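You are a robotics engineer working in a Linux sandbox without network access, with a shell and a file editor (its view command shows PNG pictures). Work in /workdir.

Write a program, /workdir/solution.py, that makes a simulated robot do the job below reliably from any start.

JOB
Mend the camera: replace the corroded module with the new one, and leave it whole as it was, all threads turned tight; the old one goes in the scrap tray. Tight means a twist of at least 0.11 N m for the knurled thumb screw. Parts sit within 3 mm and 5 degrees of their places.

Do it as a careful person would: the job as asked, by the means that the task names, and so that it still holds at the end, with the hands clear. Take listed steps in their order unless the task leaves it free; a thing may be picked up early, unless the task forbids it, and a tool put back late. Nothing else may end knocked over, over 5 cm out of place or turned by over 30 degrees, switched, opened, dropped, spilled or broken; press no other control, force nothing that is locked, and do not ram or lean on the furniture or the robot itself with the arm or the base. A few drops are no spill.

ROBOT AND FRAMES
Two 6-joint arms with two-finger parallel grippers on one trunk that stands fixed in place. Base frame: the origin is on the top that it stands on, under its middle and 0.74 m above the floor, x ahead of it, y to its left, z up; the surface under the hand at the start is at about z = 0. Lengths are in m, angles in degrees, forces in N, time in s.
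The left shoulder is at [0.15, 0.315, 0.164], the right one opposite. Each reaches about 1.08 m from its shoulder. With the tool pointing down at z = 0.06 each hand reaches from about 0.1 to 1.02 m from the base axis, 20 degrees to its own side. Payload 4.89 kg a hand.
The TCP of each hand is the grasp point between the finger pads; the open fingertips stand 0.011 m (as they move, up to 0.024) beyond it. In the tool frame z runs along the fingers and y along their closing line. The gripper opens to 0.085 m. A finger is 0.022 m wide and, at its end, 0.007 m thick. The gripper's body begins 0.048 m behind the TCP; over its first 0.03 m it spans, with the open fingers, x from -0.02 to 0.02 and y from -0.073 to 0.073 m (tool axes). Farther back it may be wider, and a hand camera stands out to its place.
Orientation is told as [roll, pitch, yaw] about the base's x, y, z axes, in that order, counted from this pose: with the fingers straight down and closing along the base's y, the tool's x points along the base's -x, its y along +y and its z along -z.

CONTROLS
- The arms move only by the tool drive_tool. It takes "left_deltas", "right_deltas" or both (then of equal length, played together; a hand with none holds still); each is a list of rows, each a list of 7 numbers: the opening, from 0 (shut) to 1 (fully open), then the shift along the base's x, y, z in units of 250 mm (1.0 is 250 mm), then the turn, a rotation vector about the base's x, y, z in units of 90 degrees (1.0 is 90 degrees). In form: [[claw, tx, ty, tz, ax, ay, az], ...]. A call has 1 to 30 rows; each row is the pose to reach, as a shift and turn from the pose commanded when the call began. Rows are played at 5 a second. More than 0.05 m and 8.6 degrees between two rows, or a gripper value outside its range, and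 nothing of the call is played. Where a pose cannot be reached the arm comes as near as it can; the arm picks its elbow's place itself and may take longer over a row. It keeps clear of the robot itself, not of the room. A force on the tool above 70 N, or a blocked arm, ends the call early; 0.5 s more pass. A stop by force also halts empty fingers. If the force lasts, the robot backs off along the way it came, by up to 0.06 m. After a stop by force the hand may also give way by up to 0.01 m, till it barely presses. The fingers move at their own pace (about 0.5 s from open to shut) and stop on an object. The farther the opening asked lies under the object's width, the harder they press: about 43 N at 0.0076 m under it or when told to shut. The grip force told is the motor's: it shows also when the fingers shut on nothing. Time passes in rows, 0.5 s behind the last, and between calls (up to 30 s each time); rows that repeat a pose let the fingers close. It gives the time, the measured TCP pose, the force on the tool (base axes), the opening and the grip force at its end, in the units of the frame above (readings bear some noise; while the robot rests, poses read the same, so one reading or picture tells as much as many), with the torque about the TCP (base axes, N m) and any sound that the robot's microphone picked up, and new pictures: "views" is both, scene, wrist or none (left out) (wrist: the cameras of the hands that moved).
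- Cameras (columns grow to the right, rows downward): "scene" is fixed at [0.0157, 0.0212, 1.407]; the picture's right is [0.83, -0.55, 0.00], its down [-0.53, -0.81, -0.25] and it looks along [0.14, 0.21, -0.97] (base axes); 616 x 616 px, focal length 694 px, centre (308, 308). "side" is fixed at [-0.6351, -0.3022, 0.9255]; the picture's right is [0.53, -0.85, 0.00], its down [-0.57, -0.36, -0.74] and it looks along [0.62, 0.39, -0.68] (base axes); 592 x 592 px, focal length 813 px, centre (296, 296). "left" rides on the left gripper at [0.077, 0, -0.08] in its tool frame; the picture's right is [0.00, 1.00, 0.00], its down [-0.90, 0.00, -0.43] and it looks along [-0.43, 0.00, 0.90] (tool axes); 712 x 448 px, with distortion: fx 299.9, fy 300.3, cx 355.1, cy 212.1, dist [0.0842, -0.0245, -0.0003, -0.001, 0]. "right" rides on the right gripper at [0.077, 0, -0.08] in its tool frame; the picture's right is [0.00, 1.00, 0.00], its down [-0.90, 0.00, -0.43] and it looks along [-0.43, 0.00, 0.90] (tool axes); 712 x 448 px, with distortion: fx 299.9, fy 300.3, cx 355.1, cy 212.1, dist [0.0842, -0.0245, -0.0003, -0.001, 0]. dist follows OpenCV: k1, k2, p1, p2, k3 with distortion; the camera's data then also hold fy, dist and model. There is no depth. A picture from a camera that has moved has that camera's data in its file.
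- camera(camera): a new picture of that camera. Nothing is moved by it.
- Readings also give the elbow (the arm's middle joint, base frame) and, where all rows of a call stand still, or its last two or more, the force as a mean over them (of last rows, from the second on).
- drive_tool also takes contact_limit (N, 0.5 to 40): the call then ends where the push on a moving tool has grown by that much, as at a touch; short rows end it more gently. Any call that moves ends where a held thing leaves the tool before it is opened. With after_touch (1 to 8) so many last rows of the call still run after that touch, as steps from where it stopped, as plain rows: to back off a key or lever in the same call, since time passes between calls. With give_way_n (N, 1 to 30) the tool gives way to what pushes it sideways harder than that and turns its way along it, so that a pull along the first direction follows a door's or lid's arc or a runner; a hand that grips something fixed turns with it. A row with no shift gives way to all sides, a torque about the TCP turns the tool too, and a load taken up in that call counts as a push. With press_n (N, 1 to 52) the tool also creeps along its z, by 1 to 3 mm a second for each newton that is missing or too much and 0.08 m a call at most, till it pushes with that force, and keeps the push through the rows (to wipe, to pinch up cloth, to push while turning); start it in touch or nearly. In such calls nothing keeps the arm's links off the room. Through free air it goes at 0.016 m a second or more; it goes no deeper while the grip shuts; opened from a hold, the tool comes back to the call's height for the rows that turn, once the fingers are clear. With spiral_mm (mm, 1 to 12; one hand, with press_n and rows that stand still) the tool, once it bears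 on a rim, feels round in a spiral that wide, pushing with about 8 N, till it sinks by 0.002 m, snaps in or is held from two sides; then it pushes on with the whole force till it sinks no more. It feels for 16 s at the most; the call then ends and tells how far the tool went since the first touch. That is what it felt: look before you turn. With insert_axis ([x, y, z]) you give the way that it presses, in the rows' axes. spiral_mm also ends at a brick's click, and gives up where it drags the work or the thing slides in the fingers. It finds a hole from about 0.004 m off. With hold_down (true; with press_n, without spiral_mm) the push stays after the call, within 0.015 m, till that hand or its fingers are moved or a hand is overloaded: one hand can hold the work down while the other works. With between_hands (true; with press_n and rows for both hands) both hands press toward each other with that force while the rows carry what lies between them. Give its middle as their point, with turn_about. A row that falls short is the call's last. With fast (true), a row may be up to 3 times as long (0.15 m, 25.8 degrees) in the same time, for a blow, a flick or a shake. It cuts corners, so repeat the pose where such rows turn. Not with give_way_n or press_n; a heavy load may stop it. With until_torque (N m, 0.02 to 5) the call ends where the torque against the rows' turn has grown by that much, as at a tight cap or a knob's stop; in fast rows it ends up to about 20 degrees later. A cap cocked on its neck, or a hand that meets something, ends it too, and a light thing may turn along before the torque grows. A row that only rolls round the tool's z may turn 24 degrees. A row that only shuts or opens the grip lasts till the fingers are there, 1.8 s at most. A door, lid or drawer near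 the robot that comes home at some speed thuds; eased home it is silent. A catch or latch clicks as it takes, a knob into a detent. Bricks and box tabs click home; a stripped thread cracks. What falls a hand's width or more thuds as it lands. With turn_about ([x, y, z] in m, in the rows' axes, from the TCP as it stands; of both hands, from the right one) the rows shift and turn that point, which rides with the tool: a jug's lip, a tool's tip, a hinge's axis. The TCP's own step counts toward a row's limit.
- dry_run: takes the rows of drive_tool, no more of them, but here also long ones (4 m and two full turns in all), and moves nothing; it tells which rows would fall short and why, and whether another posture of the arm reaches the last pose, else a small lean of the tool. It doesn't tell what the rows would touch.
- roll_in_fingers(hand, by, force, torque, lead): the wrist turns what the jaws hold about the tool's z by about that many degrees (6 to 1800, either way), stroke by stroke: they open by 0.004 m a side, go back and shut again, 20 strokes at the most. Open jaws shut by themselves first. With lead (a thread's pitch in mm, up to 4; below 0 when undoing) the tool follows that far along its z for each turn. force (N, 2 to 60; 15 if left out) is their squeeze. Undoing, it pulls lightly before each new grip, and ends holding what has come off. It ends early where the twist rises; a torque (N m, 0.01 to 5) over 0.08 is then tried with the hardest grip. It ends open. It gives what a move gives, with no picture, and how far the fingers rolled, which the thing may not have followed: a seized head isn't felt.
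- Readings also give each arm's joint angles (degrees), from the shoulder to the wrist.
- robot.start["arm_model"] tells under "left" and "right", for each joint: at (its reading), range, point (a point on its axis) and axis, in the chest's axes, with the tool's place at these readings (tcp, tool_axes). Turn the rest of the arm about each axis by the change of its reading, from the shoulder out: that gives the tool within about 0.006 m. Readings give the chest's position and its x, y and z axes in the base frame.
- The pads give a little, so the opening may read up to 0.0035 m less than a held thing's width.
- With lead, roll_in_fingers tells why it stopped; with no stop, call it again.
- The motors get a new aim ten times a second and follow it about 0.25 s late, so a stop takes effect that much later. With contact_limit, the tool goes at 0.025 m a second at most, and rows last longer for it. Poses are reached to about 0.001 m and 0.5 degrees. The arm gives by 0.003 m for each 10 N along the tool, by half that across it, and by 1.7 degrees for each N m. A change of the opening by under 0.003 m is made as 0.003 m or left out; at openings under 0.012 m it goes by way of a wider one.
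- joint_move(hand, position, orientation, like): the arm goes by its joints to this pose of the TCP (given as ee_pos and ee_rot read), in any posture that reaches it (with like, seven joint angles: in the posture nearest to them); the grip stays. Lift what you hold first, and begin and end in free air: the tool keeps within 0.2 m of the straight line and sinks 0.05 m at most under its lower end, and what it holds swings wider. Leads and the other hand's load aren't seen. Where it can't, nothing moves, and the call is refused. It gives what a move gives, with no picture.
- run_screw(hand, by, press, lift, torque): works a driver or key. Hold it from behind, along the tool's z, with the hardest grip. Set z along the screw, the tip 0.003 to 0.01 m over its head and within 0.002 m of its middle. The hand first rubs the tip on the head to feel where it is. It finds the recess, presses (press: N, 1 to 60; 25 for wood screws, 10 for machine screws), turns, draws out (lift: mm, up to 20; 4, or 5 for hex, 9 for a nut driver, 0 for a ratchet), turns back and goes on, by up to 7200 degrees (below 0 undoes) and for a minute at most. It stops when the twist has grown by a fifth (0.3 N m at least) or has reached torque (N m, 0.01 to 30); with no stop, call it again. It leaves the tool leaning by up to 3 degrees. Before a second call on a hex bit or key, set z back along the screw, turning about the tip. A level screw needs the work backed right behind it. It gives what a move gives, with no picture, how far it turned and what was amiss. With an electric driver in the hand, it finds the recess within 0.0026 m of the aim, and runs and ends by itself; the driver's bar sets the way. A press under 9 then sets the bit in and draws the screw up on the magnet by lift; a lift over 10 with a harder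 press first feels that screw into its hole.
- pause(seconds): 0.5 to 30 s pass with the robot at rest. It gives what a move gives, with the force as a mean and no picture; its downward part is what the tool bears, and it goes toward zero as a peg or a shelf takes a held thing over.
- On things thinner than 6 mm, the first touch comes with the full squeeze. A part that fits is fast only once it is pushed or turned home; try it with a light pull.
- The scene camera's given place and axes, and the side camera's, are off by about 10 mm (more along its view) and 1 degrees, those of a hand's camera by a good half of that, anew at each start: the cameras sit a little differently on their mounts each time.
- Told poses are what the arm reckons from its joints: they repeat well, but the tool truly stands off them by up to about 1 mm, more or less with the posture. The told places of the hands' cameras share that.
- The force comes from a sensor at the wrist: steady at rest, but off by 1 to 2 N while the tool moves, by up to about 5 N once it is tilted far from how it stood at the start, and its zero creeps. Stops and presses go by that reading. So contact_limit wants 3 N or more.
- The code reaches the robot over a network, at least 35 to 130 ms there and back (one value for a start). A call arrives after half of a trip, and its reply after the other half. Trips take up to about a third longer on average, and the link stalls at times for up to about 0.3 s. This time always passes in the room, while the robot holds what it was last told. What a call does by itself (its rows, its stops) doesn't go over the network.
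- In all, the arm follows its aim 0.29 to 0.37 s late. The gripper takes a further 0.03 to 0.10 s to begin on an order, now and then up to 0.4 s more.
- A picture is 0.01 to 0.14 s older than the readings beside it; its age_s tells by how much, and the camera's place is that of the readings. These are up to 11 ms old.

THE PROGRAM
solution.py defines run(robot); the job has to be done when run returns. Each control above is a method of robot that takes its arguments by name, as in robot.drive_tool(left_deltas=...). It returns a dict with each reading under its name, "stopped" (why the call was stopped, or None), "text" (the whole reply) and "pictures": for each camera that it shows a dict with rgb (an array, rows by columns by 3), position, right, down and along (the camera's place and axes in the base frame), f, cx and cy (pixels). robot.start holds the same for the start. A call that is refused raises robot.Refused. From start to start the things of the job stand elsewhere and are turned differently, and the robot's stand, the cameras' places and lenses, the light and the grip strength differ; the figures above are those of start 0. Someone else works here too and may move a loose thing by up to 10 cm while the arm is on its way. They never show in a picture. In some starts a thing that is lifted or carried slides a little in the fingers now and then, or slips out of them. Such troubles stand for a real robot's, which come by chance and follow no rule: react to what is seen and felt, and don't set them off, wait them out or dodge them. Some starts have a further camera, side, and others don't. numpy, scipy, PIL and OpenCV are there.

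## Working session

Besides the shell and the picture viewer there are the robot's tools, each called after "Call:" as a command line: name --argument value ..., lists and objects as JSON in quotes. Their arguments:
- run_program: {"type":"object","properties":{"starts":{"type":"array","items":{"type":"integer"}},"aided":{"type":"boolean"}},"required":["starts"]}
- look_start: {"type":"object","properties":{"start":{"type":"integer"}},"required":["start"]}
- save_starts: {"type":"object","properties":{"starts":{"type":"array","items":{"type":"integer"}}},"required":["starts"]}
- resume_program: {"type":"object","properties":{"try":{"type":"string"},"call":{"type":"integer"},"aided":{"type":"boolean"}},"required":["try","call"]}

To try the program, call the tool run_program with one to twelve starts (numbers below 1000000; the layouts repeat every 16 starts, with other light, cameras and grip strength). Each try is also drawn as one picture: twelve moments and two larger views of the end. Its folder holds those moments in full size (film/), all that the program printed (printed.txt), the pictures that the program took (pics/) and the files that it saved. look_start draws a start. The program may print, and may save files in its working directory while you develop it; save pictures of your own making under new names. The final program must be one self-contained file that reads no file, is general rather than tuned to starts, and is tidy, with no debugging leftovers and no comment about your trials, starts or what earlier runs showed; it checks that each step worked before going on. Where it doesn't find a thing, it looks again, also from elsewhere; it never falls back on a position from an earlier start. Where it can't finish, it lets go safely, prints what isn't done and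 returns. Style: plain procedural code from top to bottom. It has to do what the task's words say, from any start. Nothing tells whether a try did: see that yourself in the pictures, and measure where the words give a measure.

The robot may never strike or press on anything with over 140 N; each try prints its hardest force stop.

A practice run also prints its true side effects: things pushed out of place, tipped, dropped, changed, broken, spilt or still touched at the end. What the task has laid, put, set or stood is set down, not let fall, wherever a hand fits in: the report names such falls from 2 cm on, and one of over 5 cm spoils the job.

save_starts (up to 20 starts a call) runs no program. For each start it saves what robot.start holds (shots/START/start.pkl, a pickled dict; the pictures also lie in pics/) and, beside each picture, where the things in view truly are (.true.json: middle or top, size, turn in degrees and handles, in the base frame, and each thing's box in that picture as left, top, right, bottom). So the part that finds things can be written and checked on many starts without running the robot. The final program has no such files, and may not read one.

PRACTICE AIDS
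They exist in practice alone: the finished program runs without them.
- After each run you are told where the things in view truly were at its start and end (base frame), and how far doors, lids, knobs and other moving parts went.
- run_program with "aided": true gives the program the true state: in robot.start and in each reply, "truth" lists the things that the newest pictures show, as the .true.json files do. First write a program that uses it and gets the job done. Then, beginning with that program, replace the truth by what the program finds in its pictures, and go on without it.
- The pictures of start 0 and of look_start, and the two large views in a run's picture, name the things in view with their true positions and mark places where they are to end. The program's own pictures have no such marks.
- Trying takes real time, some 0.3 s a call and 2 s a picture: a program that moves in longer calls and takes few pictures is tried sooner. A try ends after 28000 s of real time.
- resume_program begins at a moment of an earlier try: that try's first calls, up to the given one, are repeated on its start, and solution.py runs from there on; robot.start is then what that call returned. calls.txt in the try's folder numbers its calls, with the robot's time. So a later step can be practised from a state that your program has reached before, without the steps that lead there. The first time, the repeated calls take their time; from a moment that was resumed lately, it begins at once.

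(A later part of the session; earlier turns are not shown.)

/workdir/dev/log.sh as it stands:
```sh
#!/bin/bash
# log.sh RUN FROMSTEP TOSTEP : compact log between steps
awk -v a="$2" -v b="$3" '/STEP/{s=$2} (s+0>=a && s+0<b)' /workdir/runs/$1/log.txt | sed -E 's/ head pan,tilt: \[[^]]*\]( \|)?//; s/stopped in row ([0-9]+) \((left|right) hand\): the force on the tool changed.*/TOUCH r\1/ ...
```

Call:
run_program --starts '[32,33,34,35,36,37,39,41,42,43,45,47]' --aided true

```text
start 32: the program ran to its end; ended at 712 s after 322 calls; force stops 0; side effects: none; picture: runs/021_start32/film.png
truly, at the start (base frame, m): infrared lamp ring middle [0.154, 0.199, 0.053], turned -135.0 degrees; lens shroud middle [0.154, 0.199, 0.046], turned -135.0 degrees; dome cover middle [0.154, 0.199, 0.062], turned -135.0 degrees; new module middle [0.107, 0.282, 0.015], turned -72.0 degrees; knurled thumb screw middle [0.198, 0.243, 0.043], turned -135.0 degrees; knurled thumb screw middle [0.11, 0.156, 0.043], turned -135.0 degrees; corroded module middle [0.154, 0.199, 0.045], turned -135.0 degrees; scrap top [0.06, -0.107, 0.004], turned -136.0 degrees; leaflet middle [0.41, -0.006, 0.133], turned -128.0 degrees
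truly, at the end (base frame, m): infrared lamp ring middle [0.154, 0.2, 0.053], turned -135.0 degrees; lens shroud middle [0.154, 0.2, 0.046], turned -135.0 degrees; dome cover middle [0.154, 0.199, 0.062], turned -135.0 degrees; new module middle [0.154, 0.2, 0.045], turned -135.0 degrees; knurled thumb screw middle [0.198, 0.243, 0.043], turned -6.0 degrees; knurled thumb screw middle [0.11, 0.156, 0.043], turned -8.0 degrees; corroded module middle [0.062, -0.107, 0.025], turned 105.0 degrees; scrap top [0.06, -0.107, 0.004], turned -136.0 degrees; leaflet middle [0.41, -0.006, 0.133], turned -128.0 degrees; scrap tray middle [0.06, -0.107, 0.013], turned -136.0 degrees
Thumb screw tightened to 0.18 N m.
Thumb screw tightened to 0.18 N m.
The camera is mended.

start 33: the program ran to its end; ended at 771 s after 381 calls; force stops 0; side effects: none; picture: runs/021_start33/film.png
truly, at the start (base frame, m): infrared lamp ring middle [0.225, -0.27, 0.053], turned -45.0 degrees; lens shroud middle [0.225, -0.27, 0.046], turned -45.0 degrees; dome cover middle [0.225, -0.27, 0.062], turned -45.0 degrees; new module middle [0.35, -0.369, 0.015], turned 146.0 degrees; knurled thumb screw middle [0.181, -0.226, 0.043], turned -45.0 degrees; knurled thumb screw middle [0.269, -0.314, 0.043], turned -45.0 degrees; corroded module middle [0.225, -0.27, 0.045], turned -45.0 degrees; scrap top [0.53, -0.409, 0.004], turned -83.0 degrees; leaflet middle [0.457, -0.058, 0.133], turned -44.0 degrees; scrap tray middle [0.53, -0.409, 0.013], turned -83.0 degrees
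truly, at the end (base frame, m): infrared lamp ring middle [0.225, -0.271, 0.053], turned -45.0 degrees; lens shroud middle [0.225, -0.27, 0.046], turned -45.0 degrees; dome cover middle [0.225, -0.27, 0.062], turned -45.0 degrees; new module middle [0.225, -0.27, 0.045], turned -45.0 degrees; knurled thumb screw middle [0.181, -0.226, 0.043], turned 108.0 degrees; knurled thumb screw middle [0.269, -0.314, 0.043], turned 79.0 degrees; corroded module middle [0.531, -0.408, 0.025], turned -75.0 degrees; scrap top [0.53, -0.409, 0.004], turned -83.0 degrees; leaflet middle [0.457, -0.058, 0.133], turned -44.0 degrees; scrap tray middle [0.53, -0.409, 0.013], turned -83.0 degrees
Thumb screw tightened to 0.19 N m.
Thumb screw tightened to 0.20 N m.
The camera is mended.

start 34: the program ran to its end; ended at 839 s after 382 calls; force stops 0; side effects: none; picture: runs/021_start34/film.png
truly, at the start (base frame, m): infrared lamp ring middle [0.118, 0.2, 0.053], turned -90.0 degrees; lens shroud middle [0.118, 0.2, 0.046], turned -90.0 degrees; dome cover middle [0.118, 0.2, 0.062], turned -90.0 degrees; new module middle [-0.049, 0.156, 0.015], turned -163.0 degrees; knurled thumb screw middle [0.118, 0.138, 0.043], turned -90.0 degrees; corroded module middle [0.118, 0.2, 0.045], turned -90.0 degrees; scrap top [0.221, -0.018, 0.004], turned -16.0 degrees; leaflet middle [0.354, 0.315, 0.133], turned -70.0 degrees
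truly, at the end (base frame, m): infrared lamp ring middle [0.118, 0.2, 0.053], turned -90.0 degrees; lens shroud middle [0.118, 0.2, 0.046], turned -90.0 degrees; dome cover middle [0.118, 0.2, 0.062], turned -90.0 degrees; new module middle [0.118, 0.2, 0.045], turned -90.0 degrees; knurled thumb screw middle [0.118, 0.262, 0.043], turned 11.0 degrees; knurled thumb screw middle [0.118, 0.138, 0.043], turned 32.0 degrees; corroded module middle [0.221, -0.017, 0.025], turned -90.0 degrees; scrap top [0.221, -0.018, 0.004], turned -16.0 degrees; leaflet middle [0.354, 0.315, 0.133], turned -70.0 degrees; scrap tray middle [0.221, -0.018, 0.013], turned -16.0 degrees
Thumb screw tightened to 0.17 N m.
Thumb screw tightened to 0.20 N m.
The camera is mended.

start 35: the program ran to its end; ended at 898 s after 461 calls; force stops 0; side effects: none; picture: runs/021_start35/film.png
truly, at the start (base frame, m): infrared lamp ring middle [0.225, -0.27, 0.053], turned -45.0 degrees; lens shroud middle [0.225, -0.27, 0.046], turned -45.0 degrees; dome cover middle [0.225, -0.27, 0.062], turned -45.0 degrees; new module middle [0.185, -0.408, 0.015], turned -97.0 degrees; knurled thumb screw middle [0.181, -0.226, 0.043], turned -45.0 degrees; knurled thumb screw middle [0.269, -0.314, 0.043], turned -45.0 degrees; corroded module middle [0.225, -0.27, 0.045], turned -45.0 degrees; scrap top [0.518, -0.373, 0.004], turned -78.0 degrees; leaflet middle [0.327, -0.007, 0.133], turned -49.0 degrees; scrap tray middle [0.518, -0.373, 0.013], turned -78.0 degrees
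truly, at the end (base frame, m): infrared lamp ring middle [0.225, -0.271, 0.053], turned -45.0 degrees; lens shroud middle [0.224, -0.27, 0.046], turned -45.0 degrees; dome cover middle [0.225, -0.27, 0.062], turned -45.0 degrees; new module middle [0.225, -0.27, 0.045], turned 135.0 degrees; knurled thumb screw middle [0.181, -0.226, 0.043], turned 110.0 degrees; knurled thumb screw middle [0.269, -0.314, 0.043], turned 86.0 degrees; corroded module middle [0.519, -0.372, 0.025], turned -75.0 degrees; scrap top [0.518, -0.373, 0.004], turned -78.0 degrees; leaflet middle [0.327, -0.007, 0.133], turned -49.0 degrees; scrap tray middle [0.518, -0.373, 0.013], turned -78.0 degrees
Mishap: the new module slipped out of the fingers
Mishap: a thumb screw does not get tight
Thumb screw tightened to 0.17 N m.
Thumb screw tightened to 0.19 N m.
The camera is mended.

start 36: the program ran to its end; ended at 868 s after 398 calls; force stops 0; side effects: none; picture: runs/021_start36/film.png
truly, at the start (base frame, m): infrared lamp ring middle [0.225, -0.27, 0.053], turned -45.0 degrees; lens shroud middle [0.225, -0.27, 0.046], turned -45.0 degrees; dome cover middle [0.225, -0.27, 0.062], turned -45.0 degrees; new module middle [0.356, -0.221, 0.015], turned 115.0 degrees; knurled thumb screw middle [0.181, -0.226, 0.043], turned -45.0 degrees; knurled thumb screw middle [0.269, -0.314, 0.043], turned -45.0 degrees; corroded module middle [0.225, -0.27, 0.045], turned -45.0 degrees; scrap top [0.462, -0.394, 0.004], turned -26.0 degrees; leaflet middle [0.469, -0.037, 0.133], turned -50.0 degrees; scrap tray middle [0.462, -0.394, 0.013], turned -26.0 degrees
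truly, at the end (base frame, m): infrared lamp ring middle [0.225, -0.271, 0.053], turned -45.0 degrees; lens shroud middle [0.224, -0.27, 0.046], turned -45.0 degrees; dome cover middle [0.225, -0.27, 0.062], turned -45.0 degrees; new module middle [0.225, -0.27, 0.045], turned -45.0 degrees; knurled thumb screw middle [0.181, -0.226, 0.043], turned 116.0 degrees; knurled thumb screw middle [0.269, -0.314, 0.043], turned 94.0 degrees; corroded module middle [0.463, -0.393, 0.025], turned -105.0 degrees; scrap top [0.462, -0.394, 0.004], turned -26.0 degrees; leaflet middle [0.469, -0.037, 0.133], turned -50.0 degrees; scrap tray middle [0.462, -0.394, 0.013], turned -26.0 degrees
Mishap: the new module slipped out of the fingers
Thumb screw tightened to 0.21 N m.
Thumb screw tightened to 0.18 N m.
The camera is mended.

start 37: the program ran to its end; ended at 1173 s after 662 calls; force stops 0; side effects: none; picture: runs/021_start37/film.png
truly, at the start (base frame, m): infrared lamp ring middle [0.26, -0.305, 0.053], turned -45.0 degrees; lens shroud middle [0.26, -0.305, 0.046], turned -45.0 degrees; dome cover middle [0.26, -0.305, 0.062], turned -45.0 degrees; new module middle [0.151, -0.5, 0.015], turned -62.0 degrees; knurled thumb screw middle [0.216, -0.262, 0.043], turned -45.0 degrees; knurled thumb screw middle [0.304, -0.349, 0.043], turned -45.0 degrees; corroded module middle [0.26, -0.305, 0.045], turned -45.0 degrees; scrap top [0.506, -0.405, 0.004], turned -111.0 degrees; leaflet middle [0.468, -0.042, 0.133], turned -44.0 degrees; scrap tray middle [0.506, -0.405, 0.013], turned -111.0 degrees
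truly, at the end (base frame, m): infrared lamp ring middle [0.26, -0.306, 0.053], turned -45.0 degrees; lens shroud middle [0.26, -0.305, 0.046], turned -45.0 degrees; dome cover middle [0.26, -0.306, 0.062], turned -45.0 degrees; new module middle [0.26, -0.306, 0.045], turned -45.0 degrees; knurled thumb screw middle [0.216, -0.262, 0.043], turned 70.0 degrees; knurled thumb screw middle [0.304, -0.349, 0.043], turned 79.0 degrees; corroded module middle [0.507, -0.406, 0.025], turned -45.0 degrees; scrap top [0.506, -0.405, 0.004], turned -111.0 degrees; leaflet middle [0.468, -0.042, 0.133], turned -44.0 degrees; scrap tray middle [0.506, -0.405, 0.013], turned -111.0 degrees
Mishap: the new module does not go into its seat
Mishap: the new module does not go into its seat
Mishap: the new module does not go into its seat
Mishap: the new module does not go into its seat
Thumb screw tightened to 0.19 N m.
Thumb screw tightened to 0.20 N m.
The camera is mended.

start 39: the program ran to its end; ended at 922 s after 399 calls; force stops 1, the hardest at 70 N; side effects: none; picture: runs/021_start39/film.png
truly, at the start (base frame, m): infrared lamp ring middle [0.225, -0.27, 0.053], turned -45.0 degrees; lens shroud middle [0.225, -0.27, 0.046], turned -45.0 degrees; dome cover middle [0.225, -0.27, 0.062], turned -45.0 degrees; new module middle [0.175, -0.393, 0.015], turned -48.0 degrees; knurled thumb screw middle [0.181, -0.226, 0.043], turned -45.0 degrees; knurled thumb screw middle [0.269, -0.314, 0.043], turned -45.0 degrees; corroded module middle [0.225, -0.27, 0.045], turned -45.0 degrees; scrap top [0.449, -0.314, 0.004], turned -51.0 degrees; leaflet middle [0.518, -0.085, 0.133], turned -48.0 degrees; scrap tray middle [0.449, -0.314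, 0.013], turned -51.0 degrees
truly, at the end (base frame, m): infrared lamp ring middle [0.224, -0.27, 0.053], turned -49.0 degrees; lens shroud middle [0.224, -0.27, 0.046], turned -55.0 degrees; dome cover middle [0.225, -0.27, 0.062], turned -45.0 degrees; new module middle [0.225, -0.27, 0.045], turned 135.0 degrees; knurled thumb screw middle [0.181, -0.226, 0.043], turned 179.0 degrees; knurled thumb screw middle [0.269, -0.314, 0.043], turned -69.0 degrees; corroded module middle [0.449, -0.313, 0.025], turned -15.0 degrees; scrap top [0.45, -0.314, 0.004], turned -51.0 degrees; scrap tray middle [0.45, -0.314, 0.013], turned -51.0 degrees; leaflet middle [0.518, -0.085, 0.133], turned -48.0 degrees
Mishap: the cover does not lie flat on the base
Mishap: the cover is stuck
Thumb screw tightened to 0.21 N m.
Thumb screw tightened to 0.20 N m.
The camera is mended.

start 41: the program ran to its end; ended at 796 s after 363 calls; force stops 0; side effects: none; picture: runs/021_start41/film.png
truly, at the start (base frame, m): infrared lamp ring middle [0.225, -0.27, 0.053], turned -45.0 degrees; lens shroud middle [0.225, -0.27, 0.046], turned -45.0 degrees; dome cover middle [0.225, -0.27, 0.062], turned -45.0 degrees; new module middle [0.331, -0.218, 0.015], turned -75.0 degrees; knurled thumb screw middle [0.181, -0.226, 0.043], turned -45.0 degrees; knurled thumb screw middle [0.269, -0.314, 0.043], turned -45.0 degrees; corroded module middle [0.225, -0.27, 0.045], turned -45.0 degrees; scrap top [0.462, -0.384, 0.004], turned 38.0 degrees; leaflet middle [0.398, -0.024, 0.133], turned -49.0 degrees; scrap tray middle [0.462, -0.384, 0.013], turned 38.0 degrees
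truly, at the end (base frame, m): infrared lamp ring middle [0.225, -0.27, 0.053], turned -45.0 degrees; lens shroud middle [0.225, -0.27, 0.046], turned -44.0 degrees; dome cover middle [0.225, -0.27, 0.062], turned -45.0 degrees; new module middle [0.225, -0.27, 0.045], turned 135.0 degrees; knurled thumb screw middle [0.181, -0.226, 0.043], turned 129.0 degrees; knurled thumb screw middle [0.269, -0.314, 0.043], turned 88.0 degrees; corroded module middle [0.461, -0.383, 0.025], turned -45.0 degrees; scrap top [0.462, -0.384, 0.004], turned 38.0 degrees; leaflet middle [0.398, -0.024, 0.133], turned -49.0 degrees; scrap tray middle [0.462, -0.384, 0.013], turned 38.0 degrees
Thumb screw tightened to 0.18 N m.
Thumb screw tightened to 0.18 N m.
The camera is mended.

start 42: the program ran to its end; ended at 865 s after 400 calls; force stops 0; side effects: none; picture: runs/021_start42/film.png
truly, at the start (base frame, m): infrared lamp ring middle [0.225, -0.27, 0.053], turned -45.0 degrees; lens shroud middle [0.225, -0.27, 0.046], turned -45.0 degrees; dome cover middle [0.225, -0.27, 0.062], turned -45.0 degrees; new module middle [0.233, -0.421, 0.015], turned 122.0 degrees; knurled thumb screw middle [0.181, -0.226, 0.043], turned -45.0 degrees; knurled thumb screw middle [0.269, -0.314, 0.043], turned -45.0 degrees; corroded module middle [0.225, -0.27, 0.045], turned -45.0 degrees; scrap top [0.445, -0.367, 0.004], turned -24.0 degrees; leaflet middle [0.315, 0.007, 0.133], turned -54.0 degrees; scrap tray middle [0.445, -0.367, 0.013], turned -24.0 degrees
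truly, at the end (base frame, m): infrared lamp ring middle [0.225, -0.27, 0.053], turned -45.0 degrees; lens shroud middle [0.225, -0.27, 0.046], turned -44.0 degrees; dome cover middle [0.225, -0.27, 0.062], turned -45.0 degrees; new module middle [0.225, -0.27, 0.045], turned 135.0 degrees; knurled thumb screw middle [0.181, -0.226, 0.043], turned 108.0 degrees; knurled thumb screw middle [0.269, -0.314, 0.043], turned 72.0 degrees; corroded module middle [0.446, -0.367, 0.025], turned -105.0 degrees; scrap top [0.445, -0.367, 0.004], turned -24.0 degrees; leaflet middle [0.315, 0.007, 0.133], turned -54.0 degrees; scrap tray middle [0.445, -0.367, 0.013], turned -24.0 degrees
Mishap: the new module slipped out of the fingers
Mishap: the new module slipped out of the fingers
Thumb screw tightened to 0.22 N m.
Thumb screw tightened to 0.17 N m.
The camera is mended.

start 43: the program ran to its end; ended at 958 s after 474 calls; force stops 0; side effects: none; picture: runs/021_start43/film.png
truly, at the start (base frame, m): infrared lamp ring middle [0.225, 0.27, 0.053], turned -135.0 degrees; lens shroud middle [0.225, 0.27, 0.046], turned -135.0 degrees; dome cover middle [0.225, 0.27, 0.062], turned -135.0 degrees; new module middle [0.102, 0.094, 0.015], turned 134.0 degrees; knurled thumb screw middle [0.269, 0.314, 0.043], turned -135.0 degrees; knurled thumb screw middle [0.181, 0.226, 0.043], turned -135.0 degrees; corroded module middle [0.225, 0.27, 0.045], turned -135.0 degrees; scrap top [0.182, -0.032, 0.004], turned -156.0 degrees; leaflet middle [0.524, 0.203, 0.133], turned -118.0 degrees; scrap tray middle [0.182, -0.032, 0.013], turned -156.0 degrees
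truly, at the end (base frame, m): infrared lamp ring middle [0.225, 0.27, 0.053], turned -135.0 degrees; lens shroud middle [0.225, 0.27, 0.046], turned -135.0 degrees; dome cover middle [0.225, 0.27, 0.062], turned -135.0 degrees; new module middle [0.225, 0.27, 0.045], turned -135.0 degrees; knurled thumb screw middle [0.269, 0.314, 0.043], turned -14.0 degrees; knurled thumb screw middle [0.181, 0.226, 0.043], turned 170.0 degrees; corroded module middle [0.183, -0.032, 0.025], turned 135.0 degrees; scrap top [0.182, -0.032, 0.004], turned -156.0 degrees; leaflet middle [0.524, 0.203, 0.133], turned -118.0 degrees; scrap tray middle [0.182, -0.032, 0.013], turned -156.0 degrees
Mishap: the fingers missed the new module
Mishap: the new module does not go into its seat
Thumb screw tightened to 0.20 N m.
Thumb screw tightened to 0.24 N m.
The camera is mended.

start 45: the program ran to its end; ended at 769 s after 336 calls; force stops 0; side effects: none; picture: runs/021_start45/film.png
truly, at the start (base frame, m): infrared lamp ring middle [0.225, 0.27, 0.053], turned -135.0 degrees; lens shroud middle [0.225, 0.27, 0.046], turned -135.0 degrees; dome cover middle [0.225, 0.27, 0.062], turned -135.0 degrees; new module middle [0.026, 0.268, 0.015], turned -101.0 degrees; knurled thumb screw middle [0.269, 0.314, 0.043], turned -135.0 degrees; knurled thumb screw middle [0.181, 0.226, 0.043], turned -135.0 degrees; corroded module middle [0.225, 0.27, 0.045], turned -135.0 degrees; scrap top [0.128, 0.077, 0.004], turned -142.0 degrees; leaflet middle [0.439, 0.094, 0.133], turned -127.0 degrees; scrap tray middle [0.128, 0.077, 0.013], turned -142.0 degrees
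truly, at the end (base frame, m): infrared lamp ring middle [0.225, 0.27, 0.053], turned -135.0 degrees; lens shroud middle [0.224, 0.27, 0.046], turned -135.0 degrees; dome cover middle [0.225, 0.27, 0.062], turned -135.0 degrees; new module middle [0.225, 0.27, 0.045], turned -135.0 degrees; knurled thumb screw middle [0.269, 0.314, 0.043], turned -68.0 degrees; knurled thumb screw middle [0.181, 0.226, 0.043], turned -4.0 degrees; corroded module middle [0.129, 0.077, 0.025], turned 165.0 degrees; scrap top [0.129, 0.077, 0.004], turned -142.0 degrees; leaflet middle [0.439, 0.094, 0.133], turned -127.0 degrees; scrap tray middle [0.129, 0.077, 0.013], turned -142.0 degrees
Thumb screw tightened to 0.19 N m.
Thumb screw tightened to 0.20 N m.
The camera is mended.

start 47: the program ran to its end; ended at 715 s after 307 calls; force stops 0; side effects: none; picture: runs/021_start47/film.png
truly, at the start (base frame, m): infrared lamp ring middle [0.032, -0.15, 0.053], turned 90.0 degrees; lens shroud middle [0.032, -0.15, 0.046], turned 90.0 degrees; dome cover middle [0.032, -0.15, 0.062], turned 90.0 degrees; new module middle [-0.063, 0.101, 0.015], turned 125.0 degrees; knurled thumb screw middle [0.032, -0.212, 0.043], turned 90.0 degrees; knurled thumb screw middle [0.032, -0.088, 0.043], turned 90.0 degrees; corroded module middle [0.032, -0.15, 0.045], turned 90.0 degrees; scrap top [0.206, -0.02, 0.004], turned 63.0 degrees; scrap tray middle [0.206, -0.02, 0.013], turned 63.0 degrees
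truly, at the end (base frame, m): infrared lamp ring middle [0.032, -0.15, 0.053], turned 90.0 degrees; lens shroud middle [0.032, -0.15, 0.046], turned 90.0 degrees; dome cover middle [0.032, -0.15, 0.062], turned 90.0 degrees; new module middle [-0.063, 0.101, 0.015], turned 125.0 degrees; knurled thumb screw middle [0.032, -0.212, 0.043], turned 90.0 degrees; knurled thumb screw middle [0.032, -0.088, 0.043], turned 90.0 degrees; corroded module middle [0.032, -0.15, 0.045], turned 90.0 degrees; scrap top [0.206, -0.02, 0.004], turned 63.0 degrees
Mishap: the new module was not found
Mishap: the new module was not found
Mishap: the new module was not found
Mishap: the new module was not found
Mishap: the new module was not found
Mishap: the new module was not found
Stopped: the new module was not found. Not done: find the new module; find the tray; undo a thumb screw; undo a thumb screw; take off the cover; take off the shroud; take off the ring; scrap the old module; fit the new module; fit the ring; fit the shroud; fit the cover; tighten a thumb screw; tighten a thumb screw.
```

```bash
cd /workdir; grep -v "look_at>go\|pic v" runs/021_start47/log.txt | sed -E 's/, /,/g; s/ +/ /g' | cut -c1-190 | head -14; grep -c "pic v" runs/021_start47/log.txt; dev/log.sh 021_start39 12 13 175 | grep -v "look_at>go\|pic v" | head -64
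```

```text
 c1 2 l find_bench>shift_by>straight 6 [0.4735,-0.0305,0.4095] [-0.1,0.0,-0.1] F [0.0,0.2,-0.1] Tz 0.0 w 0.0851 
 c2 4 r find_bench>shift_by>straight 5 [0.535,-0.5932,0.4101] [-0.2,0.0,-0.1] F [0.5,0.2,-0.6] Tz -0.02 w 0.0851 
 CAL 3 share 0.94 [ 35. -151.3 0. ] z([0. 0. 1.]) y90.0 [array([-7.37, 4.11, 6.6 ]),array([-0.2 ,-0.02,-0.15])] err [ 3. -1.3 -0.5] truth [0.032,-0.15,0.062] yaw 90.0 tilt 0 0.1s
 FIT tray like 0.96 [208.1 -19.5 0. ] z([0. 0. 1.]) y63.0 moved [0. 0. 0.] [0. 0. 0.] err [ 2.1 0.5 -0. ] truth None yaw 63.0 tilt None
 FIT tray like 0.79 [207.5 -20.8 0. ] z([0. 0. 1.]) y62.1 moved [ 0. -0.3 0. ] [0. 0. 0.] err [ 1.5 -0.8 0. ] truth None yaw 63.0 tilt None
 FIT tray like 0.95 [208.9 -20. 0. ] z([0. 0. 1.]) y62.8 moved [-0.3 0. 0. ] [0. 0. 0.] err [ 2.9 -0. -0. ] truth None yaw 63.0 tilt None
 FIT new module like 0.54 [-57.1 95.9 21. ] z([0. 0. 1.]) y-132.7 moved [1. 0.8 0. ] [0. 0. 4.6] err [ 5.9 -5.1 6. ] truth [-0.063,0.101,0.015] yaw 125.0 tilt 90
 TABLE 0.7s 
 tray [208.1 -19.5 0. ] z([0. 0. 1.]) y63.0 err [ 2.1 0.5 -0. ] truth None yaw 63.0 tilt None
 CAL 7 share 0.90 [ 34.5 -151. 0. ] z([0. 0. 1.]) y89.9 [array([-5.63, 2.27, 5.61]),array([-0.48,-0.26,-0.09])] err [ 2.5 -1. -0.5] truth [0.032,-0.15,0.062] yaw 90.0 tilt 0 0.3s
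 FIT tray like 0.96 [209.1 -20.7 0. ] z([0. 0. 1.]) y62.8 moved [ 0. -0.3 0. ] [0. 0. 0.7] err [ 3.1 -0.7 -0. ] truth None yaw 63.0 tilt None
 FIT tray like 0.79 [208.2 -21.9 0. ] z([0. 0. 1.]) y61.9 moved [0. 0. 0.] [0. 0. 0.4] err [ 2.2 -1.9 -0. ] truth None yaw 63.0 tilt None
 FIT tray like 0.96 [209.9 -20. 0. ] z([0. 0. 1.]) y62.4 moved [0. 0. 0.] [0. 0. 0.] err [ 3.9 0. -0. ] truth None yaw 63.0 tilt None
 FIT tray like 0.61 [208.9 -19.7 0. ] z([0. 0. 1.]) y63.3 moved [ 0.5 -0.8 0. ] [0. 0. 0.4] err [ 2.9 0.3 -0. ] truth None yaw 63.0 tilt None
119
  STEP 12 call 233
Done: fit the shroud
  FIT cover like 1.00 [252.7 -92.8   0. ] z([0. 0. 1.]) y-44.9 moved [-1.6  0.9  0. ] [0.  0.  0.2] err [-1.3  1.2 -0.5] truth [0.254,-0.094,0.028] yaw -45.0 tilt 0
  PLAN ('cover','seat') right lean 0 w 0.058 seat board xy [ 0.  0. 34.] 0.2s
   c236 540 r bring>go 14 [0.2531,-0.0934,0.0904] [0.0,-0.2,135.1] F [-0.7,0.3,0.0] Tz 0.0 w 0.0745 
  FIT cover like 0.99 [253.1 -92.6   0. ] z([0. 0. 1.]) y-45.1 moved [0.4 0.2 0. ] [ 0.   0.  -0.1] err [-0.9  1.4 -0.5] truth [0.254,-0.094,0.028] yaw -45.0 tilt 0
   c238 541 r shift_part>pick>straight 3 [0.2526,-0.0927,0.0531] [0.0,-0.2,135.1] F [-0.4,0.6,0.0] Tz -0.01 w 0.0745 
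   c239 544 r shift_part>pick>straight 9 [0.253,-0.0924,0.0306] [0.0,-0.2,135.1] F [-0.2,0.1,0.5] Tz -0.01 w 0.0745 
   c240 545 r shift_part>pick>set_fingers 3 [0.253,-0.0923,0.0307] [0.0,-0.2,134.8] F [-0.3,0.0,0.3] Tz 0.0 w 0.058 
   c241 548 r pick>shift 9 [0.2526,-0.0927,0.0448] [0.0,-0.2,134.8] F [-0.6,0.0,-2.3] Tz -0.02 w 0.058 
   c242 550 r shift_part>pick>straight 5 [0.2526,-0.0928,0.1128] [0.0,-0.2,134.8] F [-0.5,0.1,-2.5] Tz -0.03 w 0.058 
  HOLD cover True [ 1.2 -1.2 -0.2] [-0.1 -0.1 -0.1] was err [-1.2  1.  -0.4] now err [-0.1 -0.1 -0.6] truth [0.254,-0.094,0.11] yaw -45.0 tilt 0 own yaw -45.1
   c244 553 r shift_part>carry_to>go 8 [0.2237,-0.2692,0.1129] [0.0,-0.2,134.8] F [0.0,0.7,-1.4] Tz 0.0 w 0.058 
  HOLD cover False [0. 0. 0.] [0. 0. 0.] was err [-0.  -0.5 -0.5] now err [-0.  -0.5 -0.5] truth [0.225,-0.27,0.11] yaw -45.0 tilt 0 own yaw -45.1
   c246 556 r lower>shift 8 [0.2237,-0.269,0.08] [0.0,-0.1,134.8] F [-0.4,0.1,-1.3] Tz -0.01 w 0.058 
   c247 558 r lower>shift 13 [0.2244,-0.2693,0.0687] [0.0,0.0,134.8] F [1.5,-1.1,-1.7] Tz -0.13 w 0.058 TOUCH r8
   c248 559 r ease_in>shift 2 [0.2248,-0.269,0.0695] [-0.1,-0.1,134.9] F [2.5,-1.0,-1.0] Tz 0.29 w 0.058 
   c249 560 r ease_in>shift 5 [0.2252,-0.2701,0.069] [-0.1,0.0,135.2] F [3.6,0.4,-3.1] Tz 0.11 w 0.0575 TOUCH r3
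  EASED 4.1
   c250 562 r put_in_seat>let_go>set_fingers 3 [0.2243,-0.2691,0.0688] [0.1,-0.4,134.7] F [0.0,0.4,0.3] Tz -0.03 w 0.0665 
   c251 563 r press_cover>shift 10 [0.224,-0.2692,0.0633] [0.1,-0.4,134.7] F [-0.5,0.1,0.0] Tz -0.02 w 0.0665 stopped in row 5: the force on the tool passed its limit at 70 N 
  PRESSED 3.9
Mishap: the cover does not lie flat on the base
   c252 565 r recover>set_fingers 3 [0.224,-0.2692,0.0633] [0.1,-0.4,134.7] F [-0.1,0.3,0.1] Tz -0.02 w 0.0745 
   c253 567 r recover>shift 6 [0.2236,-0.2693,0.1503] [0.1,-0.4,134.7] F [-0.7,0.2,-0.5] Tz -0.01 w 0.0745 
  LOCATE cover sure 0.94 [ 223.9 -269.7   34.2] z([0.004 0.002 1.   ]) y-45.1 tilt 0 board [-1. -0. 34.] err [-1.   1.4 -0.3] truth [0.225,-0.271,0.062] yaw -45.0 tilt 0 3.5s
  PLAN ('cover','seat') right lean 0 w 0.058 seat board xy [ 0.  0. 34.] 0.2s
   c261 590 r bring>go 20 [0.2249,-0.2702,0.1243] [-0.4,-0.1,-45.5] F [-0.2,0.2,0.4] Tz -0.01 w 0.0745 
   c262 591 r shift_part>pick>straight 3 [0.2249,-0.27,0.0869] [0.1,0.0,-45.0] F [-0.2,-0.1,0.5] Tz 0.0 w 0.0745 
   c263 594 r shift_part>pick>straight 9 [0.2249,-0.2701,0.0647] [0.1,0.0,-45.0] F [-0.7,0.1,0.5] Tz -0.01 w 0.0745 
   c264 596 r shift_part>pick>set_fingers 3 [0.2249,-0.27,0.0649] [0.1,0.0,-45.0] F [-0.7,0.0,2.0] Tz -0.03 w 0.058 
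   c265 598 r pick>shift 8 [0.2251,-0.2702,0.0696] [0.1,-0.3,-45.0] F [-0.7,0.7,0.4] Tz -0.02 w 0.058 TOUCH r6
   c266 599 r shift_part>pick>straight 3 [0.2248,-0.2701,0.065] [0.1,0.2,-45.3] F [-0.1,0.3,1.9] Tz 0.03 w 0.058 
Mishap: the cover is stuck
   c267 601 r recover>set_fingers 3 [0.2248,-0.2701,0.0639] [0.1,0.2,-45.4] F [0.0,0.2,0.3] Tz -0.02 w 0.0665 
   c268 603 r recover>shift 6 [0.2249,-0.2704,0.1493] [0.1,0.2,-45.4] F [-0.4,0.1,-0.8] Tz -0.03 w 0.0665 
  SWING right 14
  SWING right 14
   c269 607 r undo_screw>reach_screw>go 16 [0.1838,-0.2288,0.1295] [-0.3,0.2,65.1] F [0.0,0.0,0.3] Tz -0.03 w 0.0272 
   c270 608 r undo_screw>reach_screw>go 2 [0.1812,-0.2263,0.1286] [-0.3,0.2,72.0] F [0.2,-0.1,0.0] Tz -0.02 w 0.0272 
   c271 610 r undo_screw>reach_screw>straight 3 [0.1809,-0.2273,0.0978] [0.2,0.1,72.0] F [-0.3,0.0,0.4] Tz -0.01 w 0.0272 
   c272 612 r undo_screw>reach_screw>straight 8 [0.1809,-0.2263,0.0727] [0.2,0.1,72.0] F [-0.2,0.1,0.6] Tz -0.01 w 0.0272 
   c273 614 r bring>undo_screw>roll 4 [0.1809,-0.2263,0.0727] [0.1,0.1,36.0] F [-0.2,0.0,0.2] Tz -0.01 w 0.0272 
   c274 616 r bring>undo_screw>roll 9 [0.181,-0.2262,0.0729] [-0.1,0.2,-168.1] F [0.5,3.6,0.4] Tz -0.12 w 0.0165 
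   c275 619 r bring>undo_screw>roll 9 [0.181,-0.2264,0.0733] [-0.2,0.2,36.0] F [-0.4,0.1,0.0] Tz -0.02 w 0.0272 
   c276 622 r bring>undo_screw>roll 9 [0.1812,-0.2261,0.0731] [-0.1,0.1,-168.3] F [-0.1,0.6,0.0] Tz -0.15 w 0.0165 
   c277 625 r bring>undo_screw>roll 9 [0.181,-0.2271,0.0736] [-0.2,0.1,36.2] F [-0.3,0.5,-0.1] Tz -0.03 w 0.0272 
   c278 628 r bring>undo_screw>roll 9 [0.1811,-0.2264,0.0735] [-0.1,0.0,-167.9] F [0.9,3.6,0.2] Tz -0.14 w 0.0165 
   c279 629 r undo_screw>shift 6 [0.181,-0.2263,0.0735] [0.0,0.0,-167.8] F [-0.4,0.1,0.4] Tz -0.02 w 0.0165 TOUCH r5
   c280 630 r bring>undo_screw>straight 2 [0.181,-0.2263,0.0735] [0.0,0.0,-168.3] F [-0.5,0.1,0.4] Tz -0.02 w 0.0165 
   c281 633 r bring>undo_screw>roll 9 [0.1808,-0.2268,0.0738] [-0.1,-0.1,35.9] F [-0.4,0.1,0.0] Tz -0.01 w 0.0272 
   c282 636 r bring>undo_screw>roll 9 [0.1811,-0.2264,0.0738] [-0.1,-0.1,-168.1] F [-0.1,0.2,0.1] Tz 0.0 w 0.0168 
   c283 639 r bring>undo_screw>roll 9 [0.181,-0.2266,0.0736] [-0.1,-0.1,35.9] F [-0.1,0.1,0.1] Tz -0.02 w 0.0272 
   c284 642 r bring>undo_screw>roll 9 [0.181,-0.2263,0.0736] [0.0,-0.2,-168.0] F [-0.1,-0.1,0.2] Tz -0.01 w 0.0168 
   c285 644 r undo_screw>shift 6 [0.1809,-0.2264,0.0776] [0.0,-0.2,-168.1] F [0.0,0.6,-0.3] Tz -0.01 w 0.0168 
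   c286 645 r bring>undo_screw>straight 2 [0.181,-0.2264,0.0739] [-0.1,-0.2,-168.1] F [-0.8,0.5,0.0] Tz -0.01 w 0.0168 
   c287 646 r undo_screw>leave_screw>set_fingers 3 [0.181,-0.2264,0.0739] [0.0,-0.2,-168.1] F [-0.3,0.1,0.2] Tz -0.01 w 0.0275 
   c288 648 r leave_screw>shift 4 [0.1807,-0.2268,0.1291] [0.0,-0.2,-168.1] F [0.0,0.3,-0.5] Tz -0.02 w 0.0275 
  SWING right 25
  SWING right 25
   c289 652 r undo_screw>reach_screw>go 14 [0.2687,-0.3149,0.1278] [0.3,0.0,131.9] F [-0.6,0.8,0.2] Tz -0.01 w 0.0275 
   c290 654 r undo_screw>reach_screw>straight 3 [0.2684,-0.3144,0.0982] [-0.2,0.1,131.9] F [-0.1,0.1,0.4] Tz -0.01 w 0.0275 
   c291 656 r undo_screw>reach_screw>straight 8 [0.2689,-0.3146,0.0733] [-0.2,0.1,132.0] F [-0.5,-0.1,0.2] Tz -0.01 w 0.0275 
   c292 660 r bring>undo_screw>roll 15 [0.2686,-0.3142,0.0731] [-0.1,0.0,-155.8] F [-0.3,0.1,0.0] Tz 0.0 w 0.0275 
```

```bash
cd /workdir; for r in runs/020_* runs/021_*; do echo -n "${r#runs/} "; awk '/PLAN/{split($0,a,"\x27"); n=substr(a[2],1,3)} /EASED/{e[n]=e[n] " " $2; c[n]++} /PRESSED/{p=p " " $2} END{for(k in e) printf "%s:%s | ", k, (c[k]>5? substr(e[k],1,25) "..(" c[k] ")":e[k]); print "pressed" p}' $r/log.txt; done; grep -h "press_cover" runs/02[01]_*/log.txt | sed -E 's/, /,/g; s/.*straight//' | cut -c1-130
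```

```text
020_start16 shr: 20.1 19.8 0.2 | new: 5.9 6.1 6.1 6.0 5.9 5.8 ..(20) | rin: -0.6 | cov: 1.9 | pressed -0.0
020_start17 new: 5.1 | pressed
020_start19 shr: 0.2 | new: 5.0 | rin: -0.6 | cov: 0.3 | pressed -0.3
020_start20 pressed
020_start22 pressed
020_start23 shr: 5.3 6.0 5.8 5.6 0.3 | new: 4.7 | rin: -0.4 | cov: 0.7 | pressed 0.1
020_start24 pressed
020_start26 pressed
020_start27 shr: 19.5 19.2 0.1 | new: 3.9 | rin: -0.4 | cov: 0.0 | pressed -0.0
020_start28 shr: 20.8 20.5 20.6 20.7 21.1..(95) | new: 5.9 5.9 5.8 5.9 5.7 5.7 ..(17) | rin: 19.1 17.7 1.3 | pressed
020_start29 shr: 0.3 | new: 6.2 6.0 6.2 5.9 6.2 6.0 ..(20) | rin: -0.3 | cov: -0.8 | pressed 0.3
020_start31 pressed
021_start32 shr: 0.3 | new: 4.6 | rin: -0.3 | cov: 0.3 | pressed 0.4
021_start33 shr: 5.4 5.8 5.7 0.2 | new: 5.3 | rin: -0.1 | cov: -0.1 | pressed 0.4
021_start34 shr: -0.1 | new: 5.3 | rin: 0.3 | cov: 0.2 | pressed -0.2
021_start35 shr: 0.4 | new: 5.0 | rin: 0.2 | cov: -0.3 | pressed -0.2
021_start36 shr: 4.9 6.2 6.0 5.5 0.3 | new: 6.3 6.1 6.1 6.1 5.6 4.8..(6) | rin: 0.5 | cov: 0.0 | pressed -0.1
021_start37 shr: 0.4 | new: 5.6 5.4 6.3 6.1 6.1 6.3 ..(42) | rin: -0.5 | cov: 0.4 | pressed -0.2
021_start39 shr: 0.0 | new: 4.9 | rin: -0.2 | cov: 4.1 0.3 | pressed 3.9 -0.1
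021_start41 shr: 0.1 | new: 5.6 6.1 5.6 6.0 5.5 | rin: -0.1 | cov: 2.8 | pressed -0.1
021_start42 shr: 0.3 | new: 5.4 | rin: -0.1 | cov: 0.2 | pressed -0.6
021_start43 shr: 0.1 | new: 5.9 6.0 5.9 5.9 6.3 5.9 ..(20) | rin: 0.2 | cov: 0.7 | pressed -0.6
021_start45 shr: 0.2 | new: 4.5 | rin: -0.7 | cov: -0.3 | pressed -0.1
021_start47 pressed
 10 [0.1543,0.1995,0.0594] [-0.2,0.6,-134.9] F [-1.0,0.8,1.2] Tz -0.01 w 0.0663 stopped in row 7 (left hand): the force on the too
 10 [0.2258,-0.2706,0.0591] [0.0,-0.2,135.5] F [0.8,-0.3,0.8] Tz 0.0 w 0.0665 stopped in row 7 (right hand): the force on the tool
 10 [0.2247,-0.2696,0.0595] [-0.2,-0.1,134.7] F [0.2,-1.3,0.6] Tz 0.0 w 0.0664 stopped in row 7 (right hand): the force on the too
 10 [0.2259,0.2704,0.0594] [0.0,0.0,44.8] F [0.2,1.0,1.7] Tz 0.02 w 0.0663 stopped in row 6 (left hand): the force on the tool cha
 10 [0.2254,0.2703,0.0597] [0.0,0.4,44.6] F [-0.2,0.0,1.3] Tz 0.0 w 0.0663 stopped in row 5 (left hand): the force on the tool cha
 10 [0.1536,0.1984,0.0598] [-0.1,-0.1,44.9] F [-0.8,0.8,3.6] Tz 0.1 w 0.0664 stopped in row 5 (left hand): the force on the tool c
 10 [0.2258,-0.2703,0.0598] [0.1,-0.3,-44.9] F [-0.1,-0.2,0.9] Tz 0.01 w 0.0664 right hand out of reach,approached as far as the a
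 10 [0.1181,0.2002,0.0593] [0.0,-0.2,90.3] F [0.5,0.1,2.2] Tz 0.01 w 0.066 stopped in row 6 (left hand): the force on the tool cha
 10 [0.2248,-0.2697,0.0592] [0.0,0.0,134.6] F [0.2,0.5,2.0] Tz 0.03 w 0.0665 right hand out of reach,approached as far as the arm 
 10 [0.2253,-0.2699,0.0593] [0.1,-0.3,-45.1] F [0.7,1.0,1.7] Tz -0.02 w 0.0664 right hand out of reach,approached as far as the ar
 10 [0.2609,-0.3058,0.0592] [0.0,-0.1,135.1] F [-0.1,0.5,2.2] Tz -0.02 w 0.0664 stopped in row 6 (right hand): the force on the to
 10 [0.224,-0.2692,0.0633] [0.1,-0.4,134.7] F [-0.5,0.1,0.0] Tz -0.02 w 0.0665 stopped in row 5 (right hand): the force on the too
 10 [0.2252,-0.27,0.0593] [0.0,0.0,134.8] F [-0.5,0.3,1.2] Tz 0.01 w 0.0665 right hand out of reach,approached as far as the arm c
 10 [0.2252,-0.2703,0.0593] [0.0,-0.1,135.5] F [0.4,0.8,1.1] Tz 0.0 w 0.0664 stopped in row 8 (right hand): the force on the tool 
 10 [0.2247,-0.2709,0.0588] [0.0,-0.4,135.2] F [-1.0,0.3,5.5] Tz -0.01 w 0.0665 right hand out of reach,approached as far as the a
 10 [0.2239,0.2696,0.0588] [0.1,-0.2,45.1] F [-0.5,0.6,1.5] Tz 0.01 w 0.0664 stopped in row 7 (left hand): the force on the tool c
 10 [0.2257,0.2712,0.0592] [0.0,0.0,44.6] F [-1.2,0.0,6.3] Tz 0.0 w 0.0669 left hand out of reach,approached as far as the arm can
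```

```bash
cd /workdir; dev/log.sh 021_start37 9 10 200 | grep -v "look_at>go\|pic v\|set_fingers\|draw_back" | head -42
```

```text
  STEP 9 call 150
Done: scrap the old module
  FIT new module like 0.83 [ 152.9 -502.3   15. ] z([ 0.467 -0.884  0.   ]) y-62.2 moved [ 0.5 -0.7  0. ] [-0.  -0.   1.9] err [ 1.9 -2.3  0. ] truth [0.151,-0.5,0.015] yaw -62.0 tilt 90
  PLAN ('new module','seat') right lean 40 w 0.03 stage board xy [ 201. -200.   21.] 1.4s
   c153 355 r bring>go 17 [0.1884,-0.5552,0.0837] [17.1,41.4,-32.0] F [-0.5,1.5,0.3] Tz 0.05 w 0.0408 
   c154 357 r bring>go 5 [0.1809,-0.5564,0.0644] [0.1,49.8,-62.0] F [-0.6,0.6,0.8] Tz -0.02 w 0.0408 
  FIT new module like 0.86 [ 152.4 -503.    15. ] z([ 0.468 -0.884  0.   ]) y-62.1 moved [-0.4 -0.7  0. ] [ 0.  -0.   0.1] err [ 1.4 -3.   0. ] truth [0.151,-0.5,0.015] yaw -62.0 tilt 90
   c156 358 r shift_part>pick>straight 3 [0.1665,-0.5316,0.04] [0.2,49.8,-62.0] F [-0.5,1.4,0.4] Tz 0.03 w 0.0408 
   c157 361 r shift_part>pick>straight 9 [0.1588,-0.5163,0.0252] [0.2,49.8,-62.0] F [-0.3,0.9,0.4] Tz 0.01 w 0.0408 
   c159 365 r pick>shift 8 [0.1597,-0.5166,0.0392] [-0.3,50.2,-62.4] F [-0.8,0.8,-0.2] Tz -0.05 w 0.03 
   c160 366 r shift_part>pick>straight 5 [0.1588,-0.5162,0.1078] [-0.3,50.2,-62.4] F [-1.2,1.3,-0.6] Tz -0.06 w 0.03 
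   c161 371 r shift_part>carry_to>go 20 [0.2414,-0.5754,0.1102] [25.7,-32.1,27.9] F [-1.0,1.0,-0.9] Tz -0.13 w 0.03 
   c162 373 r shift_part>carry_to>go 6 [0.256,-0.5978,0.1172] [0.0,-40.1,57.9] F [-0.4,1.6,-0.8] Tz -0.14 w 0.03 
  HOLD new module False [0. 0. 0.] [0. 0. 0.] was err [ 0.5 -0.1  3.5] now err [ 0.5 -0.1  3.5] truth [0.261,-0.589,0.099] yaw -122.0 tilt 0 own yaw 57.9
   c164 376 r lower>shift 14 [0.2563,-0.5974,0.0536] [0.0,-40.1,57.9] F [-0.9,1.5,-0.3] Tz -0.16 w 0.03 
   c165 379 r lower>shift 14 [0.2566,-0.5976,0.0389] [0.0,-40.1,57.9] F [-1.1,0.8,0.0] Tz -0.14 w 0.03 TOUCH r9
  FIT new module like 0.85 [ 263.1 -589.4   21. ] z([0. 0. 1.]) y58.2 moved [ 1.  -0.5  0. ] [0.  0.  0.3] err [ 1.1 -1.4 -0. ] truth [0.262,-0.588,0.021] yaw -122.0 tilt 0
  FIT new module like 0.91 [ 263.1 -589.4   21. ] z([0. 0. 1.]) y57.8 moved [ 1.  -0.5  0. ] [0. 0. 0.] err [ 1.1 -1.4 -0. ] truth [0.262,-0.588,0.021] yaw -122.0 tilt 0
  PLAN ('new module','seat') right lean 7 w 0.03 seat board xy [ 0. -0. 45.] 0.2s
   c171 390 r bring>go 20 [0.2701,-0.5951,0.1031] [1.2,6.8,-23.5] F [0.2,1.1,0.2] Tz 0.02 w 0.0412 
   c172 391 r bring>go 3 [0.2703,-0.5945,0.0964] [0.4,7.3,-32.2] F [-0.4,0.5,0.5] Tz 0.01 w 0.0412 
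  FIT new module like 0.86 [ 262.6 -589.5   21. ] z([0. 0. 1.]) y57.9 moved [-0.5 -0.1  0. ] [0. 0. 0.] err [ 0.6 -1.5 -0. ] truth [0.262,-0.588,0.021] yaw -122.0 tilt 0
   c174 392 r shift_part>pick>straight 3 [0.2659,-0.5911,0.0594] [-0.2,7.2,-32.2] F [0.1,0.6,1.1] Tz 0.02 w 0.0412 
   c175 395 r shift_part>pick>straight 9 [0.2637,-0.5903,0.0381] [-0.2,7.2,-32.2] F [-0.3,0.5,0.2] Tz 0.01 w 0.0412 
   c177 399 r pick>shift 8 [0.2634,-0.59,0.0516] [-0.2,7.2,-32.2] F [0.0,0.9,-0.4] Tz 0.01 w 0.03 
   c178 400 r shift_part>pick>straight 5 [0.2634,-0.5899,0.1199] [-0.2,7.2,-32.2] F [0.3,0.2,-0.1] Tz -0.01 w 0.03 
   c179 404 r shift_part>carry_to>go 16 [0.2606,-0.3045,0.1206] [-0.1,6.6,45.3] F [0.6,0.0,0.5] Tz -0.01 w 0.03 
  HOLD new module False [0. 0. 0.] [0. 0. 0.] was err [0.8 0.7 0.4] now err [0.8 0.7 0.4] truth [0.259,-0.306,0.103] yaw -45.0 tilt 1 own yaw 135.3
   c181 407 r lower>shift 10 [0.2615,-0.3049,0.0767] [-0.1,6.6,45.2] F [0.6,1.3,0.4] Tz 0.03 w 0.03 
   c182 409 r lower>shift 13 [0.2623,-0.3041,0.0685] [0.0,6.6,45.2] F [0.6,1.2,0.0] Tz 0.0 w 0.03 TOUCH r7
   c183 410 r ease_in>shift 2 [0.2623,-0.3044,0.0692] [0.2,6.6,45.3] F [3.8,2.8,0.1] Tz -0.01 w 0.03 
   c184 411 r ease_in>shift 6 [0.2623,-0.3041,0.0678] [0.0,6.9,45.3] F [3.4,-0.2,2.2] Tz 0.0 w 0.03 TOUCH r4
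  EASED 5.6
   c185 412 r put_in_seat>shift 2 [0.2609,-0.3045,0.0705] [0.2,7.0,45.3] F [0.9,0.3,0.5] Tz -0.01 w 0.03 
   c186 413 r shift_part>put_in_seat>straight 2 [0.2611,-0.3045,0.0706] [0.2,7.0,45.3] F [0.9,0.5,0.7] Tz -0.01 w 0.03 
   c187 414 r lower>shift 10 [0.2622,-0.3042,0.0684] [0.1,6.7,45.3] F [0.8,0.1,0.7] Tz 0.0 w 0.03 TOUCH r4
   c188 416 r ease_in>shift 2 [0.262,-0.3044,0.0687] [0.2,6.4,45.3] F [2.0,3.6,0.9] Tz -0.01 w 0.03 
   c189 417 r ease_in>shift 6 [0.2624,-0.3043,0.0676] [0.1,6.7,45.3] F [0.8,1.2,1.7] Tz 0.0 w 0.03 TOUCH r4
   c190 418 r ease_in>shift 2 [0.2621,-0.3044,0.0677] [0.0,6.4,45.3] F [4.1,2.7,0.3] Tz 0.0 w 0.03 
   c191 419 r ease_in>shift 6 [0.2622,-0.3043,0.0676] [0.0,6.4,45.3] F [0.5,0.7,0.7] Tz 0.0 w 0.03 TOUCH r3
  EASED 5.4
   c192 421 r plug_in>shift 18 [0.2622,-0.3042,0.0676] [-0.1,6.6,45.3] F [1.5,2.9,2.9] Tz -0.01 w 0.03 TOUCH r8
```

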